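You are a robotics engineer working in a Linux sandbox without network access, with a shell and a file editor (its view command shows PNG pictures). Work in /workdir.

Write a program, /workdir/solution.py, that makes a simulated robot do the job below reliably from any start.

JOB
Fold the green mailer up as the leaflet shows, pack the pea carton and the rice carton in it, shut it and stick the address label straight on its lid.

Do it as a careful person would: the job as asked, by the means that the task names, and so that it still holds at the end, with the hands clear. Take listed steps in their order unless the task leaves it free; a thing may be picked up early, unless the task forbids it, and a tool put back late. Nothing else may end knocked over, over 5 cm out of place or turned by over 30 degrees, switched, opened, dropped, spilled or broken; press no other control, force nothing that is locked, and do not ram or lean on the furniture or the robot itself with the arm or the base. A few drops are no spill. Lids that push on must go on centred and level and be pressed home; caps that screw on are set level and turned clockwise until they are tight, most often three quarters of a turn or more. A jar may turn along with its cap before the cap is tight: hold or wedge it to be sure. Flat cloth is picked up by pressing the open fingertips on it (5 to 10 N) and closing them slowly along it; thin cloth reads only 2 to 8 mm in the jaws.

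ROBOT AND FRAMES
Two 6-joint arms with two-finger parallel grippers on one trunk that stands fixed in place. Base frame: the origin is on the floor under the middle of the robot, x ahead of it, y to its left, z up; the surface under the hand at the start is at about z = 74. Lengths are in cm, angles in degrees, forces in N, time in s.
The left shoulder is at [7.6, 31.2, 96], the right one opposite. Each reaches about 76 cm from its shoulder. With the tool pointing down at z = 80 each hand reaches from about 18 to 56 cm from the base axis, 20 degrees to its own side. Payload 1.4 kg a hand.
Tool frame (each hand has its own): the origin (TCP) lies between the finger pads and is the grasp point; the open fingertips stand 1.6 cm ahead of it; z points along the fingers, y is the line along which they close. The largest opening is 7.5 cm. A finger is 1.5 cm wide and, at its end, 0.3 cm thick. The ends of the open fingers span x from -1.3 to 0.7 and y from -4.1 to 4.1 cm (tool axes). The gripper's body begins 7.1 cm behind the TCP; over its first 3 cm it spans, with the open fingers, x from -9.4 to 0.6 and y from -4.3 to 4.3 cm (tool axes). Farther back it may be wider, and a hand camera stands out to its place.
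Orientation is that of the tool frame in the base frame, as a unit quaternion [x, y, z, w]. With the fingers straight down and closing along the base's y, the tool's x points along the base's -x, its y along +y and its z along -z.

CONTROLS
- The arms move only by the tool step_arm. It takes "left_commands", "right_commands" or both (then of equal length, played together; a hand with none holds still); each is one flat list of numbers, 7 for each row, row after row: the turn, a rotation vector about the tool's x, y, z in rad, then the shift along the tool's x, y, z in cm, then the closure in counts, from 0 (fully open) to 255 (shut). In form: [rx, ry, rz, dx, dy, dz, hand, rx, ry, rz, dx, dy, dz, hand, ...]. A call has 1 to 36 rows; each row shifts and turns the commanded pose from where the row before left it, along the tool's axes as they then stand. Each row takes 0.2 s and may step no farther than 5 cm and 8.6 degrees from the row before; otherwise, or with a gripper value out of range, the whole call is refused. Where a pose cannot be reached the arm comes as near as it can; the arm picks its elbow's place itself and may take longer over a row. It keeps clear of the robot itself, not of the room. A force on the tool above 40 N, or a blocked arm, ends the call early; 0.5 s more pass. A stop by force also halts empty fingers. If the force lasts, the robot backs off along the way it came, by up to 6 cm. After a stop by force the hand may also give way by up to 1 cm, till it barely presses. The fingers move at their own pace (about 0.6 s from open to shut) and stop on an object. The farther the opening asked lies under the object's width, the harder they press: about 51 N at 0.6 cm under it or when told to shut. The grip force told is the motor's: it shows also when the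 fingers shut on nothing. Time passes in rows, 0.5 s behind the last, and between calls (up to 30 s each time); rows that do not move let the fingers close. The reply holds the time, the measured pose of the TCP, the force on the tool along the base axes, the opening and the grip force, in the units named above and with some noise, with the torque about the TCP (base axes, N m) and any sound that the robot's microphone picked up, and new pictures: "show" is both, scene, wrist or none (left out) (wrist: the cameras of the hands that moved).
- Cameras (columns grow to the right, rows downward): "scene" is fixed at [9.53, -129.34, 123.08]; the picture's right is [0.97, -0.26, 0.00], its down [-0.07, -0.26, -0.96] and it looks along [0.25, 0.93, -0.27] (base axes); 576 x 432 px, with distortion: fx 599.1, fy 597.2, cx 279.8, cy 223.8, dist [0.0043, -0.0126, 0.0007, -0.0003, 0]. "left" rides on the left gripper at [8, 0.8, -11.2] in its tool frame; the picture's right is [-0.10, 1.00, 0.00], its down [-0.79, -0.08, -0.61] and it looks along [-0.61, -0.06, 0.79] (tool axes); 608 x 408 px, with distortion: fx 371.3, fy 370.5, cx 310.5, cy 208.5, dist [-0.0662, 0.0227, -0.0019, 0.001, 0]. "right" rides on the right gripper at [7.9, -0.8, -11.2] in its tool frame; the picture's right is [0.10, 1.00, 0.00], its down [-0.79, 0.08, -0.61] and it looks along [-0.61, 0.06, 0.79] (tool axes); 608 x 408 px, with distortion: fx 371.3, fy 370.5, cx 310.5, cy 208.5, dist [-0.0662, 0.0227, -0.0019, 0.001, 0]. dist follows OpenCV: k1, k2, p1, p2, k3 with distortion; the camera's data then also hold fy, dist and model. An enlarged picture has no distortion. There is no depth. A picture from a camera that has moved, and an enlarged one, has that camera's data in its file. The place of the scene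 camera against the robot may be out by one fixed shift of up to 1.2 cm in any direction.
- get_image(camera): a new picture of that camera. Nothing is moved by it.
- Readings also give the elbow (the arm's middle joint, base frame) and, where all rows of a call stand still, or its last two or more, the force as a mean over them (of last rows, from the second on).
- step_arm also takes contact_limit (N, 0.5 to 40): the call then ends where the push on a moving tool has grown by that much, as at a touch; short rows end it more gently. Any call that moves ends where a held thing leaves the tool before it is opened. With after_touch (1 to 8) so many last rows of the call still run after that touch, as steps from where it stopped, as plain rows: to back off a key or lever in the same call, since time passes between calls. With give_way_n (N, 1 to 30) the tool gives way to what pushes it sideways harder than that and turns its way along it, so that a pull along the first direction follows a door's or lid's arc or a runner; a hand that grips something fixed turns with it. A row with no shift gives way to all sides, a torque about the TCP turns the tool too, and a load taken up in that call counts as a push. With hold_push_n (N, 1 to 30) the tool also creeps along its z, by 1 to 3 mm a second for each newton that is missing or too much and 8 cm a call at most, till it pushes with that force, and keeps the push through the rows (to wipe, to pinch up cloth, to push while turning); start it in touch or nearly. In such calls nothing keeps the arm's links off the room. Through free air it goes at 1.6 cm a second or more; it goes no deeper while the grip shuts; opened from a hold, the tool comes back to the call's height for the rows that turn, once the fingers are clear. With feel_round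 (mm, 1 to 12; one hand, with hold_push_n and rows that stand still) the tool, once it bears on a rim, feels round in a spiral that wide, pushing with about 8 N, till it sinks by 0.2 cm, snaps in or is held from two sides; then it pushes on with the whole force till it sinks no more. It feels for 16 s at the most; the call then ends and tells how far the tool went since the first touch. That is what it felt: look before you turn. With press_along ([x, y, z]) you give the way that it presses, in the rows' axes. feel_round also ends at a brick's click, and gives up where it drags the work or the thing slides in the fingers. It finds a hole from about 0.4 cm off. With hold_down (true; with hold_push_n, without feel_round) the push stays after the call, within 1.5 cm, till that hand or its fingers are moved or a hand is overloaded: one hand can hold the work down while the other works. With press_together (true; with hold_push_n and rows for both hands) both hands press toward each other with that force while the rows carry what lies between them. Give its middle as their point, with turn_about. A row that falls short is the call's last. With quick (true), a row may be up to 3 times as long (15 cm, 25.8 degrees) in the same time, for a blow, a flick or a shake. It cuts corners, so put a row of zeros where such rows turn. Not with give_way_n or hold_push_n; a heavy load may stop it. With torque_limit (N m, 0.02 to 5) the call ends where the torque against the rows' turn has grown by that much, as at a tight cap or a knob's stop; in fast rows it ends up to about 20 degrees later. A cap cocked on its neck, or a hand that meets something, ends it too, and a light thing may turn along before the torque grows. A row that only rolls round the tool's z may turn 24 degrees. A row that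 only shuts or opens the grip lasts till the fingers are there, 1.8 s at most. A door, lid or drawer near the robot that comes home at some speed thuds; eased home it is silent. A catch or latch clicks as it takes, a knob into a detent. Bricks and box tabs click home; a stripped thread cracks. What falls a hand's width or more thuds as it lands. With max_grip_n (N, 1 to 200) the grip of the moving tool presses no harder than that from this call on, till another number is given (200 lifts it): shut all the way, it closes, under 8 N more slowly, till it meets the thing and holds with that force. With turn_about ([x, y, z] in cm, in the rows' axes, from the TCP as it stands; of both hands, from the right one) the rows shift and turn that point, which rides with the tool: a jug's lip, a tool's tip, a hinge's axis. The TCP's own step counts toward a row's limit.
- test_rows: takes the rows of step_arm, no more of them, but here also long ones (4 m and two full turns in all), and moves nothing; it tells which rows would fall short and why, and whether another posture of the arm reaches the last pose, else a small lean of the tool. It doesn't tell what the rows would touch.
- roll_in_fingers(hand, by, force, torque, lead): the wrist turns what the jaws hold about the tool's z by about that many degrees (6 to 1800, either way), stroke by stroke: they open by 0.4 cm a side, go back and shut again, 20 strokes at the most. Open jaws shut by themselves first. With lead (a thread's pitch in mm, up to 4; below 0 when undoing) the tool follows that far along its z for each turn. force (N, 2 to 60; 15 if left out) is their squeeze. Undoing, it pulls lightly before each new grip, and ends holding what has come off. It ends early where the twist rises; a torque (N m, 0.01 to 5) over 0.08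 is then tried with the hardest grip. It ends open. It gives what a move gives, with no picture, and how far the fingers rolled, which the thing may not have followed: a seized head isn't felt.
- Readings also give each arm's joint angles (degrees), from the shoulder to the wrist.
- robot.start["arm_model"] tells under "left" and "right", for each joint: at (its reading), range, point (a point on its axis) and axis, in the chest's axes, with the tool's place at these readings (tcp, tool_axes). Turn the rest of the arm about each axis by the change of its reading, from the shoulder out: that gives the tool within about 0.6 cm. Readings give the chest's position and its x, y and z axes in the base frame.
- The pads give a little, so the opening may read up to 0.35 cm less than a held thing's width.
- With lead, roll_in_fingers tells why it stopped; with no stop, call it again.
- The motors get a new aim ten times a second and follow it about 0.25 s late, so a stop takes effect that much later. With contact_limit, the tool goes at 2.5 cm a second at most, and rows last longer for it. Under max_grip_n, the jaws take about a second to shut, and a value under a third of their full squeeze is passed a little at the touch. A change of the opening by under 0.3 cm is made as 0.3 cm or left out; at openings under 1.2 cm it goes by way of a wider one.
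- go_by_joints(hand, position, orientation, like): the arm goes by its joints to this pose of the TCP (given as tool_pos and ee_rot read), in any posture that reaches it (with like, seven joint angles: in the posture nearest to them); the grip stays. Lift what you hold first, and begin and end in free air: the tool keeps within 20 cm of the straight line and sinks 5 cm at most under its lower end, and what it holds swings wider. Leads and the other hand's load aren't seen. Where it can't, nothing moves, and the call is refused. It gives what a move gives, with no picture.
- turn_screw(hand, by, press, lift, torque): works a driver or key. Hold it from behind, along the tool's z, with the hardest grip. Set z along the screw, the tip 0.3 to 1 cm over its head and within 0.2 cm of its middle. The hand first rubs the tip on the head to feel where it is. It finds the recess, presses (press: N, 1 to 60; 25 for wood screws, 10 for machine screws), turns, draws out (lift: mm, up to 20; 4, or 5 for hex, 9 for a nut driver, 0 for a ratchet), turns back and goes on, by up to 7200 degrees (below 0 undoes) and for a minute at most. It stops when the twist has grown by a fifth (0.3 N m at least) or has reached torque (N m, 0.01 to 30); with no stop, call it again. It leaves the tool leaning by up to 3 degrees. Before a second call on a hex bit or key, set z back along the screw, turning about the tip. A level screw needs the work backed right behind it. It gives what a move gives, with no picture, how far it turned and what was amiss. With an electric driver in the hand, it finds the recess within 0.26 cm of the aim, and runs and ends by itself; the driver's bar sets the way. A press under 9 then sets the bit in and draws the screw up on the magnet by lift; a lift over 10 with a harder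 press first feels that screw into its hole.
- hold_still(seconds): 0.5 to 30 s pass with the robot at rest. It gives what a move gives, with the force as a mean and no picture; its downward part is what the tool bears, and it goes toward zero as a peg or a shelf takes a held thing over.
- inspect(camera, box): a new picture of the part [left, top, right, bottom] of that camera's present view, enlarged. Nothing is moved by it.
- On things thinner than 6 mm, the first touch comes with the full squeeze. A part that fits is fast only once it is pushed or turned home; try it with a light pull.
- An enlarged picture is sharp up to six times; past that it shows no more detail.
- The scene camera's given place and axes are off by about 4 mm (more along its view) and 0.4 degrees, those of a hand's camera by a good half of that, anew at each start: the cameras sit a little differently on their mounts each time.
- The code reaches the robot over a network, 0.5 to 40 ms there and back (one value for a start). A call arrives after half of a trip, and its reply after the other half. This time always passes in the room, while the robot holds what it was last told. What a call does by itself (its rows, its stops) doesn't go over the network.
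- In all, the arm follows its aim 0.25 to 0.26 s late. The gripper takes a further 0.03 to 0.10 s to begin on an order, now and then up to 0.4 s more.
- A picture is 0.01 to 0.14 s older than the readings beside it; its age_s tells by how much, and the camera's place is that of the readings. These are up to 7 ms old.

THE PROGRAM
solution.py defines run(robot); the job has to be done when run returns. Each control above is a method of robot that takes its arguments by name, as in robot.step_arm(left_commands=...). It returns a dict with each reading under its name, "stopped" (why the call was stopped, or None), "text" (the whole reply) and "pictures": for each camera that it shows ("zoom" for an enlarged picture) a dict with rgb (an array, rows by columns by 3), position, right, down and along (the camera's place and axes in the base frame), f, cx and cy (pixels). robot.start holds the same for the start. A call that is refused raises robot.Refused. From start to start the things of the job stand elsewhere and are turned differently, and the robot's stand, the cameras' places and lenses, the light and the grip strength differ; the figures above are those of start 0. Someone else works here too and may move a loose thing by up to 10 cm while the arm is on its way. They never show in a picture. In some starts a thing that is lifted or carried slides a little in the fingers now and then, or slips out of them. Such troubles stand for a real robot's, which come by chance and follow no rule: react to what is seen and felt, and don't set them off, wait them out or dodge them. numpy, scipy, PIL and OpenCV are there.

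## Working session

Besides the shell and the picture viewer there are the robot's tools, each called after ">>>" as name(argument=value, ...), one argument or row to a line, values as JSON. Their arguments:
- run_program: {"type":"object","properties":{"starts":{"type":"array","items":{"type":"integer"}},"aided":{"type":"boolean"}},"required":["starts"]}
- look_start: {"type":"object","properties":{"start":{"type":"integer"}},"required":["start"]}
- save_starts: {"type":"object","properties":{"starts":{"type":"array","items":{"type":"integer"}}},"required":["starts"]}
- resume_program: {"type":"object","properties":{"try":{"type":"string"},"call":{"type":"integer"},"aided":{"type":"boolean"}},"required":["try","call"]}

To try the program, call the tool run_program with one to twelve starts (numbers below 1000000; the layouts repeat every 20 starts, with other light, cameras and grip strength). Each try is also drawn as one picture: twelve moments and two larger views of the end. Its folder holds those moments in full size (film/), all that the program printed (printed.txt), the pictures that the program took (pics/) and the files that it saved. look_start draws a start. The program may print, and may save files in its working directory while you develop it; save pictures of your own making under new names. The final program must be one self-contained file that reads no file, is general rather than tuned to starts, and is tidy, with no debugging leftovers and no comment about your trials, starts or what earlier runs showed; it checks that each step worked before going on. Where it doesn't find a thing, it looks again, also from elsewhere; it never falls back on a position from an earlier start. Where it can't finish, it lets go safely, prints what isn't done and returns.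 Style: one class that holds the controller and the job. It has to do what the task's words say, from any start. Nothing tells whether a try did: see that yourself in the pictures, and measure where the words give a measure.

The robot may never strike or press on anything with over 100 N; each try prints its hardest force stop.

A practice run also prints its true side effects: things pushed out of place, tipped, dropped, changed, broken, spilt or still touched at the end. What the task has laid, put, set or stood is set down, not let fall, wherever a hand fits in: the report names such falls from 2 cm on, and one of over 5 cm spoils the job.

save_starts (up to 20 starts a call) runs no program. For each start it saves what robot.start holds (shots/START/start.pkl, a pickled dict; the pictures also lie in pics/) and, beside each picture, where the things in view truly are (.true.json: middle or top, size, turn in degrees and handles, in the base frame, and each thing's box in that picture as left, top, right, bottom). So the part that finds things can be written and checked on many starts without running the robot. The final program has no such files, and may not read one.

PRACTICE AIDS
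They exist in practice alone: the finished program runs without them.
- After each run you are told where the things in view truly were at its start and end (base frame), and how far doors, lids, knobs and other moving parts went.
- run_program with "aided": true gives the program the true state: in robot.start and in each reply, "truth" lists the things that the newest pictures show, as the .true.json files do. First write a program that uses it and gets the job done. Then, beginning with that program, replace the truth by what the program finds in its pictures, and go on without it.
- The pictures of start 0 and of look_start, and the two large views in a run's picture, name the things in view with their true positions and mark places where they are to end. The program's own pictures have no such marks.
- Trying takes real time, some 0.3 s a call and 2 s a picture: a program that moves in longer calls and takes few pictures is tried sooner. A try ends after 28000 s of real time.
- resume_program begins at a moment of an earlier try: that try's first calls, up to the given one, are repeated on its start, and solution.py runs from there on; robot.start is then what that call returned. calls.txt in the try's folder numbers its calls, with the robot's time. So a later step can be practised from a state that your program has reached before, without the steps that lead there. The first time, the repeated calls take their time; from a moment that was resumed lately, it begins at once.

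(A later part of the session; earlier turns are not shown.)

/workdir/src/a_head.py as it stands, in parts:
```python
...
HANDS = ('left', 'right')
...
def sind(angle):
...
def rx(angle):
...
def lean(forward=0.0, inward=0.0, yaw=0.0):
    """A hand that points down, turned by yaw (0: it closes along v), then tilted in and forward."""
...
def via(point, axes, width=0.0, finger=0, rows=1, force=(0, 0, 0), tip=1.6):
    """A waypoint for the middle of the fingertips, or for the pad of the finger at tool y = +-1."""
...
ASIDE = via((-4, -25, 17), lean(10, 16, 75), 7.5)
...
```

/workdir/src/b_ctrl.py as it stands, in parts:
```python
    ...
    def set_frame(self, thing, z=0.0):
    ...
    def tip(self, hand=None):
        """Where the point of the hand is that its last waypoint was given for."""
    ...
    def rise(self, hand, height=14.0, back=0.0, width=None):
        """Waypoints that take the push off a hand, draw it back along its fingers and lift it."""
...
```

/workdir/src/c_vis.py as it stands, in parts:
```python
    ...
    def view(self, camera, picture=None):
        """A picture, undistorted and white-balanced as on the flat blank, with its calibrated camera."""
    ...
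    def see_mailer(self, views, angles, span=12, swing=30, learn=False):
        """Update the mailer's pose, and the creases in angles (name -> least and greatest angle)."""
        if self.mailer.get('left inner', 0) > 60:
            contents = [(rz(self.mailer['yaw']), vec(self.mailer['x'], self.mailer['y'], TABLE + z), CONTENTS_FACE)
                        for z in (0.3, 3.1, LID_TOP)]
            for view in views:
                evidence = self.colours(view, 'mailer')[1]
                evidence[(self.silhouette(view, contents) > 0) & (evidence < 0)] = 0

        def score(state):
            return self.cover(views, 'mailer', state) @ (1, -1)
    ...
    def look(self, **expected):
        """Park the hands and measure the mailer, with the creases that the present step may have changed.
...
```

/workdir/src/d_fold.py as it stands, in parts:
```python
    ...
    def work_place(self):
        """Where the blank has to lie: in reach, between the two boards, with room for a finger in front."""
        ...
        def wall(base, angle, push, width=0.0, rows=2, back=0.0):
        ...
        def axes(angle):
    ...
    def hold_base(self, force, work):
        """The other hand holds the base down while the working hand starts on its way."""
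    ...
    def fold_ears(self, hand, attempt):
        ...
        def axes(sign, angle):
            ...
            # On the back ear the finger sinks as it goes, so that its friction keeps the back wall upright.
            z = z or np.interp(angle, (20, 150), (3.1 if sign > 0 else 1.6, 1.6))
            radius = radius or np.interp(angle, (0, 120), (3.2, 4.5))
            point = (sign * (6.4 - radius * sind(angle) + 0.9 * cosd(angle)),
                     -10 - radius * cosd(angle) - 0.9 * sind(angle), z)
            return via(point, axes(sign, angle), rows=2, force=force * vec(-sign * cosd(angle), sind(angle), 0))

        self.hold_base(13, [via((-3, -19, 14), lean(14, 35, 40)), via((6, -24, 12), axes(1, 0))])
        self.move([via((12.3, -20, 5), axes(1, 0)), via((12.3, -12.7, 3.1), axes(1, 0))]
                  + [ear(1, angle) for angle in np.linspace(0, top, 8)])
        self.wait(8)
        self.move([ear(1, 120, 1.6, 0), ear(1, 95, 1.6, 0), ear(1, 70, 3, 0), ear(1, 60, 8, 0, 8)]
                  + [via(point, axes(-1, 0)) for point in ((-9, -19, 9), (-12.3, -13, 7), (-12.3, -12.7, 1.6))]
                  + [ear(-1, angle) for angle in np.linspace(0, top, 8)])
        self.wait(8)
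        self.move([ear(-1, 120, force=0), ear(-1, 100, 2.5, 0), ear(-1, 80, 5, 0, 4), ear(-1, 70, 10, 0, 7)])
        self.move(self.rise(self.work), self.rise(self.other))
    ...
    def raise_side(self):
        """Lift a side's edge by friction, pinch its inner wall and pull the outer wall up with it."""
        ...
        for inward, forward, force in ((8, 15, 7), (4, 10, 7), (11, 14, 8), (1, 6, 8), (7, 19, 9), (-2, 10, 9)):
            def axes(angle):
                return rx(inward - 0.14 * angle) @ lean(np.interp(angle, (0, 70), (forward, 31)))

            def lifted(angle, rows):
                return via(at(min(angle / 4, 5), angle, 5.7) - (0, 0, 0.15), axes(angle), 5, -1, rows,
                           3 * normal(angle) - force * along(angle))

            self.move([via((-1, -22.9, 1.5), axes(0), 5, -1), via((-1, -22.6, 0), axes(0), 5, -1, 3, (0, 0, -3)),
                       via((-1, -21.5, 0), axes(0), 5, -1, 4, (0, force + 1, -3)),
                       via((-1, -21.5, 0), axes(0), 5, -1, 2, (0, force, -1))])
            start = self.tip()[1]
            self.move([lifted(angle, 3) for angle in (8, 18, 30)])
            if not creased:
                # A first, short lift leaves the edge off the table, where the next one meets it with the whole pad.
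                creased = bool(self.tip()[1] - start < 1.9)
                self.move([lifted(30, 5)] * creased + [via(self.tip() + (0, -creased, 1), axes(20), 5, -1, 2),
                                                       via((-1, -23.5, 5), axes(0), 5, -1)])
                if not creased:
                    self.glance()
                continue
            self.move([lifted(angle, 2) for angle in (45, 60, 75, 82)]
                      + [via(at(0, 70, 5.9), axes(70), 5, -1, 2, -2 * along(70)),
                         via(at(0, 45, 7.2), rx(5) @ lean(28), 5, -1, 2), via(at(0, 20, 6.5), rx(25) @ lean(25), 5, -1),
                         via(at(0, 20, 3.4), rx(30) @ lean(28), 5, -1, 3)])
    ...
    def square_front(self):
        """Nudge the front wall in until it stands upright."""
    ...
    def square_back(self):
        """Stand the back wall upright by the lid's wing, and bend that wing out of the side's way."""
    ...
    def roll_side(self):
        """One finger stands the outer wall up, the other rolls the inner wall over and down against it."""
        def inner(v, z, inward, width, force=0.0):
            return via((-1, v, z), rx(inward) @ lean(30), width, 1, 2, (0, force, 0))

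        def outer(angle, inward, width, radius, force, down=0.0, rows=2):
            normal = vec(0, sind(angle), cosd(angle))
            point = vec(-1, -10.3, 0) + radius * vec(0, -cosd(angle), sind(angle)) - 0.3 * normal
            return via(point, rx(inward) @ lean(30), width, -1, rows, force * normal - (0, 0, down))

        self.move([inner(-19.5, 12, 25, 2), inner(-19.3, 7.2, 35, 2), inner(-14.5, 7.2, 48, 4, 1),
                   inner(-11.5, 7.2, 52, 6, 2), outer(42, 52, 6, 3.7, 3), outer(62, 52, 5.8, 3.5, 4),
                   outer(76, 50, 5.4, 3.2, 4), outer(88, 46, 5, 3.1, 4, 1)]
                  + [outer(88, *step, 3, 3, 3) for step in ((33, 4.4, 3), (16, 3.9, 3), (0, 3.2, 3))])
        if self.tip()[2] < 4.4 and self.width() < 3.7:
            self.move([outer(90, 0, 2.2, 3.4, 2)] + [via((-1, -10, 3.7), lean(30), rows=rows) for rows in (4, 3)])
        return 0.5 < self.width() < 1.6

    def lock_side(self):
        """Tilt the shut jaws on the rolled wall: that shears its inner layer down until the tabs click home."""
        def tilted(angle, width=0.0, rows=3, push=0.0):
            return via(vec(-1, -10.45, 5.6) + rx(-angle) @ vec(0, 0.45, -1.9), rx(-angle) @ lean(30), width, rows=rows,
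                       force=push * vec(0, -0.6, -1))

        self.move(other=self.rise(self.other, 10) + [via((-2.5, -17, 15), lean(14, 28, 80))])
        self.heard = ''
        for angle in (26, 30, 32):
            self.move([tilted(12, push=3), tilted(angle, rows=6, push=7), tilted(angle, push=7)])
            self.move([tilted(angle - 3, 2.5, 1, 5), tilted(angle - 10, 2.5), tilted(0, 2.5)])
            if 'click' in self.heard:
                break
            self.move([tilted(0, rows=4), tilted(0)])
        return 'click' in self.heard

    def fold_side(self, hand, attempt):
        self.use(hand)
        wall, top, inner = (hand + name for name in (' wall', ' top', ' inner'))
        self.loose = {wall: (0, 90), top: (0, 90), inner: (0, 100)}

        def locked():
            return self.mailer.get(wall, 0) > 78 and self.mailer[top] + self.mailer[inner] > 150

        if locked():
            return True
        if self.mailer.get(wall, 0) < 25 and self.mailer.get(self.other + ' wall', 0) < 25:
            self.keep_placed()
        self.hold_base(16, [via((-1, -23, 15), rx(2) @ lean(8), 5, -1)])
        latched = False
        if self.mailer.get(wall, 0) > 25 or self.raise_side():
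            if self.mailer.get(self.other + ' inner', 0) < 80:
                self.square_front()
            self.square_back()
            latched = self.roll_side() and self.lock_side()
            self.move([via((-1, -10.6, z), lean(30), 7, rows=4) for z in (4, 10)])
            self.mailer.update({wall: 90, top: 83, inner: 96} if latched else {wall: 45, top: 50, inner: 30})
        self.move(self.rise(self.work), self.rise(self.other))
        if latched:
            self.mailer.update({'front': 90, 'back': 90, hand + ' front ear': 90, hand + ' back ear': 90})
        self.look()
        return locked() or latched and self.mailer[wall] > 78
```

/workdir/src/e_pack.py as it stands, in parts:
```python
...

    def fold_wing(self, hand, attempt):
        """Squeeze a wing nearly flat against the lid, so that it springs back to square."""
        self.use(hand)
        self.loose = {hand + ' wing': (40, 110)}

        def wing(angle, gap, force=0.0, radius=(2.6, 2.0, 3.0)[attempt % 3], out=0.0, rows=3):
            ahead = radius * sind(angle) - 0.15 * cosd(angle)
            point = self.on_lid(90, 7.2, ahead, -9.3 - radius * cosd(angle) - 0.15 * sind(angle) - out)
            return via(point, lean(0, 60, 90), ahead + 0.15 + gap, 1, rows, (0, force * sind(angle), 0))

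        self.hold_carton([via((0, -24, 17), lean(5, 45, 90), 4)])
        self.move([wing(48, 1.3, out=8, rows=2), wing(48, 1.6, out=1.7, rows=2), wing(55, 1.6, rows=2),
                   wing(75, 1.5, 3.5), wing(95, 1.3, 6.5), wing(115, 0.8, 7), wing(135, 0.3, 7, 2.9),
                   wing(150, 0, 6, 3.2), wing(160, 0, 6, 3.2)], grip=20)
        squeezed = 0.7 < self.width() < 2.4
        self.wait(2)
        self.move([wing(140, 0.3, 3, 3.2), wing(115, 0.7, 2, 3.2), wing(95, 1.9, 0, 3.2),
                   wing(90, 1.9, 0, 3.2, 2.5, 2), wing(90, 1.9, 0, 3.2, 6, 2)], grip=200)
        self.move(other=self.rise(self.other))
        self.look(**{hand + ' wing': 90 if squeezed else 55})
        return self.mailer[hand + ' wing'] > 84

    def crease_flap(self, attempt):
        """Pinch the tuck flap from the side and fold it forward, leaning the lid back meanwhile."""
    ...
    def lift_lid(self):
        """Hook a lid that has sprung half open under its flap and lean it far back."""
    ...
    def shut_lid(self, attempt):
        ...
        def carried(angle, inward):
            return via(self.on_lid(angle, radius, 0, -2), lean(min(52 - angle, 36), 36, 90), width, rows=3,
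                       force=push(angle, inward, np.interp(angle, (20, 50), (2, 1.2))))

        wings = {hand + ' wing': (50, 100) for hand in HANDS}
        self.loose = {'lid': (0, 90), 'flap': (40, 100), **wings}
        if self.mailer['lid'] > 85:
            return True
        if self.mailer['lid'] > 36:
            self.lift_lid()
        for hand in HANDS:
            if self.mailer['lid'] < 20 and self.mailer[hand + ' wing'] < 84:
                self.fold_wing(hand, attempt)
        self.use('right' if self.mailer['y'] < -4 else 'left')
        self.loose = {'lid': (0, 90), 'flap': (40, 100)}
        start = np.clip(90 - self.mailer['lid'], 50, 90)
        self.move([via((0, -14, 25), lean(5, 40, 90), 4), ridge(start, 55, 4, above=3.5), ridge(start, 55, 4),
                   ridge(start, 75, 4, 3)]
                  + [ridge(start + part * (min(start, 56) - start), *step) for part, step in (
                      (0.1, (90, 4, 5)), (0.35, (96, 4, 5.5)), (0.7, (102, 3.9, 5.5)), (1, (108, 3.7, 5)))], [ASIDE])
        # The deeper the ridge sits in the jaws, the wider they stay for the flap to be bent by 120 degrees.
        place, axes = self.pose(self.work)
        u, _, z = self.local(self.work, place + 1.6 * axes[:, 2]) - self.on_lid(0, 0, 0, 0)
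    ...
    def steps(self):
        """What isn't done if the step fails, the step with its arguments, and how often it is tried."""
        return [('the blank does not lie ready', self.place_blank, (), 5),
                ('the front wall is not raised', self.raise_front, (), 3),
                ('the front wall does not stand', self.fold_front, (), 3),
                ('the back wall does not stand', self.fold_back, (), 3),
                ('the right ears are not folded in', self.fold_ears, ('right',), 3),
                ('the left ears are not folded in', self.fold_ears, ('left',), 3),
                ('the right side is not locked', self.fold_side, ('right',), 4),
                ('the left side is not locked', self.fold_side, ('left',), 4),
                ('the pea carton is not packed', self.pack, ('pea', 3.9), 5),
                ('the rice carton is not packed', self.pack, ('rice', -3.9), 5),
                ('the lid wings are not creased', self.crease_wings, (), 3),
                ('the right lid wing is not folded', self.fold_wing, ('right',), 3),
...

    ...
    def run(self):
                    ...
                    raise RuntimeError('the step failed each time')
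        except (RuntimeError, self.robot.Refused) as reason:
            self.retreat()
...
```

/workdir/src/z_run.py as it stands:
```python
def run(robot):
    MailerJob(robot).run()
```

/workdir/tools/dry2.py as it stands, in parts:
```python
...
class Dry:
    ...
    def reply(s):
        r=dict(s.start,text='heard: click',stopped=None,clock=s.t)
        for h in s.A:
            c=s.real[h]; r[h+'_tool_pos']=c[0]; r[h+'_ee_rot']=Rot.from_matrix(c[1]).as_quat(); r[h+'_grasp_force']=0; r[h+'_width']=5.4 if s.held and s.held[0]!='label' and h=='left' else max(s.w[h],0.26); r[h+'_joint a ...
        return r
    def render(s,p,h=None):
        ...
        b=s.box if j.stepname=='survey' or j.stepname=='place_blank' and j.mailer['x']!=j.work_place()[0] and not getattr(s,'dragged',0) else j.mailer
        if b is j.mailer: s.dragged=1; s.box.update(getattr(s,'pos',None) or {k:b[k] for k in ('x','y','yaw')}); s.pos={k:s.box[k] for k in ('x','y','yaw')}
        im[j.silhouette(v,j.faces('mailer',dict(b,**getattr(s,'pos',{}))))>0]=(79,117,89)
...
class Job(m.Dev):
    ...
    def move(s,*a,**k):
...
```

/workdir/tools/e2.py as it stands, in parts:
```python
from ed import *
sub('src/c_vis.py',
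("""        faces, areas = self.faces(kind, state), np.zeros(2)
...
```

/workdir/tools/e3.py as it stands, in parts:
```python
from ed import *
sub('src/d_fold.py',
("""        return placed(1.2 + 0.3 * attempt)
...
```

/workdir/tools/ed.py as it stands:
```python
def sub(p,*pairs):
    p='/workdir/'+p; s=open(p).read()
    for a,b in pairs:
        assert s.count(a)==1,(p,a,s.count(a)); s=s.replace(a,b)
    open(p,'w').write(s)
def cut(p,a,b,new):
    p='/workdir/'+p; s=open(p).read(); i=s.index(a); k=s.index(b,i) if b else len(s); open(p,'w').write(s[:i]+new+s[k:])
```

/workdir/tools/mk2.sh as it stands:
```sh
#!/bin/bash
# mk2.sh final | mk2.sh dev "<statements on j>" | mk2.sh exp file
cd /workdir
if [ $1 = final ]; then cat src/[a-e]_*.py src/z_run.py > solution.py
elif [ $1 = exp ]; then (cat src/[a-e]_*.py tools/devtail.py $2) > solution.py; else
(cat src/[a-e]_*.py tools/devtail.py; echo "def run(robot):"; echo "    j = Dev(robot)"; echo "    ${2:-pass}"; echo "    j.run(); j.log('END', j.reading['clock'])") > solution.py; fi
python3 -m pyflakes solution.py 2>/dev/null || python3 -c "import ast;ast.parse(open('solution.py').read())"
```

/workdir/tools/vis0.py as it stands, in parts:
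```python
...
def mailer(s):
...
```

```bash
cd /workdir; python3 - <<'E'
import sys; sys.path.insert(0,'tools')
from ed import *
sub('src/d_fold.py',
("""            self.move([via((-1, -22.9, 1.5), axes(0), 5, -1), via((-1, -22.6, 0), axes(0), 5, -1, 3, (0, 0, -3)),
                       via((-1, -21.5, 0), axes(0), 5, -1, 4, (0, force + 1, -3)),
                       via((-1, -21.5, 0), axes(0), 5, -1, 2, (0, force, -1))])
            start = self.tip()[1]
            self.move([lifted(angle, 3) for angle in (8, 18, 30)])
            if not creased:
                # A first, short lift leaves the edge off the table, where the next one meets it with the whole pad.
                creased = bool(self.tip()[1] - start < 1.9)
""","""            self.move([via(point, axes(0), 5, -1, rows, push) for point, rows, push in (
                ((-1, -23, 7), 1, (0, 0, 0)), ((-1, -22.9, 1.5), 1, (0, 0, 0)), ((-1, -22.6, 0), 3, (0, 0, -5)),
                ((-1, -21.5, 0), 4, (0, force + 1, -5.5)), ((-1, -21.5, 0), 3, (0, force, -1)))])
            if creased or self.tip()[1] < -20:
                self.move([lifted(angle, 3) for angle in (8, 18, 30)])
            if not creased:
                # A first, short lift leaves the edge off the table, where the next one meets it with the whole pad.
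                creased = bool(self.tip()[1] < -19 and self.tip()[2] > 2)
"""),
("""        self.move([inner(-19.5, 12, 25, 2), inner""","""        self.heard = ''
        self.move([inner(-19.5, 12, 25, 2), inner"""),
("""        self.move(other=self.rise(self.other, 10) + [via((-2.5, -17, 15), lean(14, 28, 80))])
        self.heard = ''
        for angle in (26, 30, 32):
            self.move([tilted(12, push=3), tilted(angle, rows=6, push=7), tilted(angle, push=7)])
            self.move([tilted(angle - 3, 2.5, 1, 5), tilted(angle - 10, 2.5), tilted(0, 2.5)])
            if 'click' in self.heard:
                break
            self.move([tilted(0, rows=4), tilted(0)])
        return 'click' in self.heard
""","""        for angle in (26, 30, 32):
            if 'click' in self.heard:
                break
            self.move([tilted(0, rows=4), tilted(12, push=3), tilted(angle, rows=6, push=7), tilted(angle, push=7)])
            self.move([tilted(angle - 3, 2.5, 1, 5), tilted(angle - 10, 2.5), tilted(0, 2.5)])
        return 'click' in self.heard
"""),
("""    def lock_side(self):""","""    def slide_box(self):
        \"\"\"Set the box square by its pinched wall. The right side is rolled with room left beside the feeder.\"\"\"
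        label, y = self.found['label'], self.work_place()[1]
        if self.work == 'left':
            y = max(y, label['y'] + 11.25 * max(sind(label['yaw']), 0) + 6 + 28.5)
        waiting = via((-2.5, -17, 15), lean(14, 28, 80))
        self.move(other=self.rise(self.other, 10) + [waiting])
        self.mailer.update(x=max(np.clip(self.mailer['x'], 40, 42), self.edge + 9), y=y, yaw=0.0)
        self.set_frame(self.mailer)
        self.move([via((-1, -10, 3.7), lean(30), rows=8)], [waiting])

    def lock_side(self):"""),
)
cut('src/d_fold.py',"        self.hold_base(16, [via((-1, -23, 15), rx(2)",None,'''        self.hold_base(16, [via((-4, -19, 15), lean(14, 20, 75))])
        if self.mailer.get(self.other + ' inner', 0) < 80:
            self.square_front()
        self.square_back()
        latched = False
        if self.mailer.get(wall, 0) > 25 or self.raise_side():
            if self.roll_side():
                self.slide_box()
                latched = self.lock_side()
            self.move([via((-1, -10.6, z), lean(30), 7, rows=4) for z in (4, 10)])
            self.mailer.update({wall: 90, top: 83, inner: 96} if latched else {wall: 45, top: 50, inner: 30})
        self.move(self.rise(self.work), self.rise(self.other))
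        if latched:
            self.mailer.update({'front': 90, 'back': 90, hand + ' front ear': 90, hand + ' back ear': 90})
        self.look()
        return locked() or self.mailer[wall] > 78 and (latched or attempt > 1)
''')
sub('src/e_pack.py',("""                ('the right side is not locked', self.fold_side, ('right',), 4),
                ('the left side is not locked', self.fold_side, ('left',), 4),
""","""                ('the left side is not locked', self.fold_side, ('left',), 4),
                ('the right side is not locked', self.fold_side, ('right',), 4),
"""),
("""        self.look(**{hand + ' wing': 90 if squeezed else 55})
        return self.mailer[hand + ' wing'] > 84
""","""        self.look(**{hand + ' wing': 90 if squeezed else 55})
        self.see_wings()
        return self.mailer[hand + ' wing'] > 83
"""),
("""    def fold_wing(self, hand, attempt):""","""    def see_wings(self):
        \"\"\"Measure the wings from straight ahead of the lid, where they show against the table.\"\"\"
        ahead = via((-4, -2, 23), lean(25), 7.5)
        self.move([via((-5, -12, 23), lean(20, 0, 20), 7.5), ahead, dict(ahead, rows=3)], [ASIDE])
        self.see_mailer([self.view(self.work)], {'lid': (-20, 40), **{hand + ' wing': (40, 110) for hand in HANDS}}, 3, 6)
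        self.move([via((-5, -15, 21), lean(15, 5, 50), 7.5)])

    def fold_wing(self, hand, attempt):"""),
("""        if self.mailer['lid'] > 36:
            self.lift_lid()
        for hand in HANDS:
            if self.mailer['lid'] < 20 and self.mailer[hand + ' wing'] < 84:
""","""        if self.mailer['lid'] > 36:
            self.lift_lid()
        if attempt:
            self.see_wings()
        for hand in HANDS:
            if self.mailer['lid'] < 20 and self.mailer[hand + ' wing'] < 83:
"""),
("""        except (RuntimeError, self.robot.Refused) as reason:""","""        except (RuntimeError, ValueError, self.robot.Refused) as reason:"""))
sub('src/c_vis.py',("if self.mailer.get('left inner', 0) > 60:","if self.mailer.get('right inner', 0) > 60:"))
E
sed -n 70,110p tools/dry2.py
```

```text
            S={h:spheres(d.A[h],s.joints[h],d.gw[h],h) for h in d.A}; g=gap(*S.values()); d.note('touch',g[0],1.5,g[1])
            ang={OLD[k]:v for k,v in s.mailer.items() if k in OLD}; key=str({k:round(v) for k,v in ang.items()})
            if key!=getattr(s,'key',0): s.key=key; Cl=clouds(ang); s.names=sum([[n]*len(v) for n,v in Cl.items()],[]); s.tree=cKDTree(np.vstack(list(Cl.values())))
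            for part,sp in S[hand].items():
                if part=='finger' and not s.free: continue
                dd,i=s.tree.query((sp[:,:3]-[s.mailer['x'],s.mailer['y'],74])@m.rz(s.mailer['yaw'])); dd=dd-sp[:,3]-0.15; jj=dd.argmin()
                if s.free or CLOUD: d.note(hand[0].upper()+':'+s.names[i[jj]],dd[jj],0.7,part)
                d.note(hand[0].upper()+':table',(sp[:,2]-sp[:,3]).min()-74,0.7,part)
                l=d.th['label']; g=boxgap({part:sp},np.array([l['x'],l['y'],78.6])+m.rz(l['yaw'])@[5.25,0,0],m.rz(l['yaw']),np.array([6,6,3.8]))
                if l['z']>8 and not d.held: d.note('feeder',g[0],0.7,part)
        return r
    free=False
    def move(s,*a,**k):
        import traceback; fr=traceback.extract_stack(limit=4); s.free=any(f.name in('park','survey','look_down_at') for f in fr[-3:]); d=s.robot.r
        super().move(*a,**k)
        if d.worst: print(f' {s.stepname}/{fr[-2].name}:{fr[-2].lineno}','; '.join(f'{k} {v:.1f} {t}' for k,(v,t) in d.worst.items()))
        d.worst={}
CLOUD=os.environ.get('CLOUD')
os.makedirs(f'/tmp/dry{sys.argv[1]}',exist_ok=True); os.chdir(f'/tmp/dry{sys.argv[1]}')
d=Dry(int(sys.argv[1])); d.gw=dict(d.w); j=Job(d); d.job=j
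for c in ('left','right','scene'): d.start['pictures'][c]=d.get_image(c)['pictures'][c]
if len(sys.argv)>2: j.LAST=int(sys.argv[2])
j.run(); print('t',round(d.t),'at',j.mailer['x'].round(1),j.mailer['y'].round(1))
```

```bash
cd /workdir; nproc; python3 - <<'E'
import sys; sys.path.insert(0,'tools')
from ed import *
sub('tools/dry2.py',("r=dict(s.start,text='heard: click',stopped=None,clock=s.t)","import traceback; fn={f.name for f in traceback.extract_stack(limit=9)}; r=dict(s.start,text='heard: click'*('lock_side' in fn),stopped=None,clock=s.t)"),
("else max(s.w[h],0.26);","else max(s.w[h],0.85 if fn&{'roll_side','fold_wing'} else 0.26);"),
("        if b is j.mailer: s.dragged=1;","        if getattr(s,'slid',0): s.slid=0; s.pos=None\n        if b is j.mailer: s.dragged=1;"),
("    free=False\n","    free=False\n    def slide_box(s): super().slide_box(); s.robot.r.slid=1\n"))
E
for k in 5 2; do (timeout 550 python3 tools/dry2.py $k > /tmp/dry_$k.txt 2>&1 &) ; done; sleep 100; tail -n 60 /tmp/dry_5.txt | cut -c1-170; tail -n 50 /tmp/dry_2.txt | cut -c1-170
```

```text
2
 fold_ears r/fold_ears:1115 feeder 0.1 cam
 fold_ears r/fold_ears:1118 feeder 0.5 body
 fold_side l/square_front:1181 touch 1.2 body-body
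t 721 at 40.0 0.9
 place_blank/drag:866 left turn -3.5 deg
 fold_ears l/fold_ears:1118 left turn -6.4 deg
 fold_side l/square_front:1181 touch 1.3 body-body
 fold_side r/square_back:1190 right turn -17.0 deg
 pack p/pack:1333 left turn -3.8 deg
 pack p/pack:1342 left turn -4.2 deg
 pack p/pack:1345 left turn -3.9 deg
 pack p/pack:1347 left turn -4.8 deg
 crease_wings/both:396 right turn -3.6 deg
 fold_wing r/hold_carton:1381 right turn -6.1 deg
 fold_wing r/fold_wing:1402 right turn -5.7 deg
 fold_wing l/see_wings:1387 left turn -4.0 deg
 crease_flap/hold_carton:1381 right turn -6.5 deg
 crease_flap/crease_flap:1426 right turn -5.5 deg
 stick_label/stick_label:1601 right turn -3.2 deg
 stick_label/stick_label:1605 left turn -5.7 deg
t 699 at 42.9 -12.3
```

```bash
cd /workdir; python3 - <<'E'
import sys; sys.path.insert(0,'tools')
from ed import *
sub('src/d_fold.py',("via((12.3, -20, 5), axes(1, 0))","via((12.3, -19, 8), axes(1, 0))"))
E
tools/mk2.sh dev "j.TRIES=3; j.TRACE={'fold_side','fold_wing','crease_flap','shut_lid','stick_label'}"
```

```text
(no output)
```

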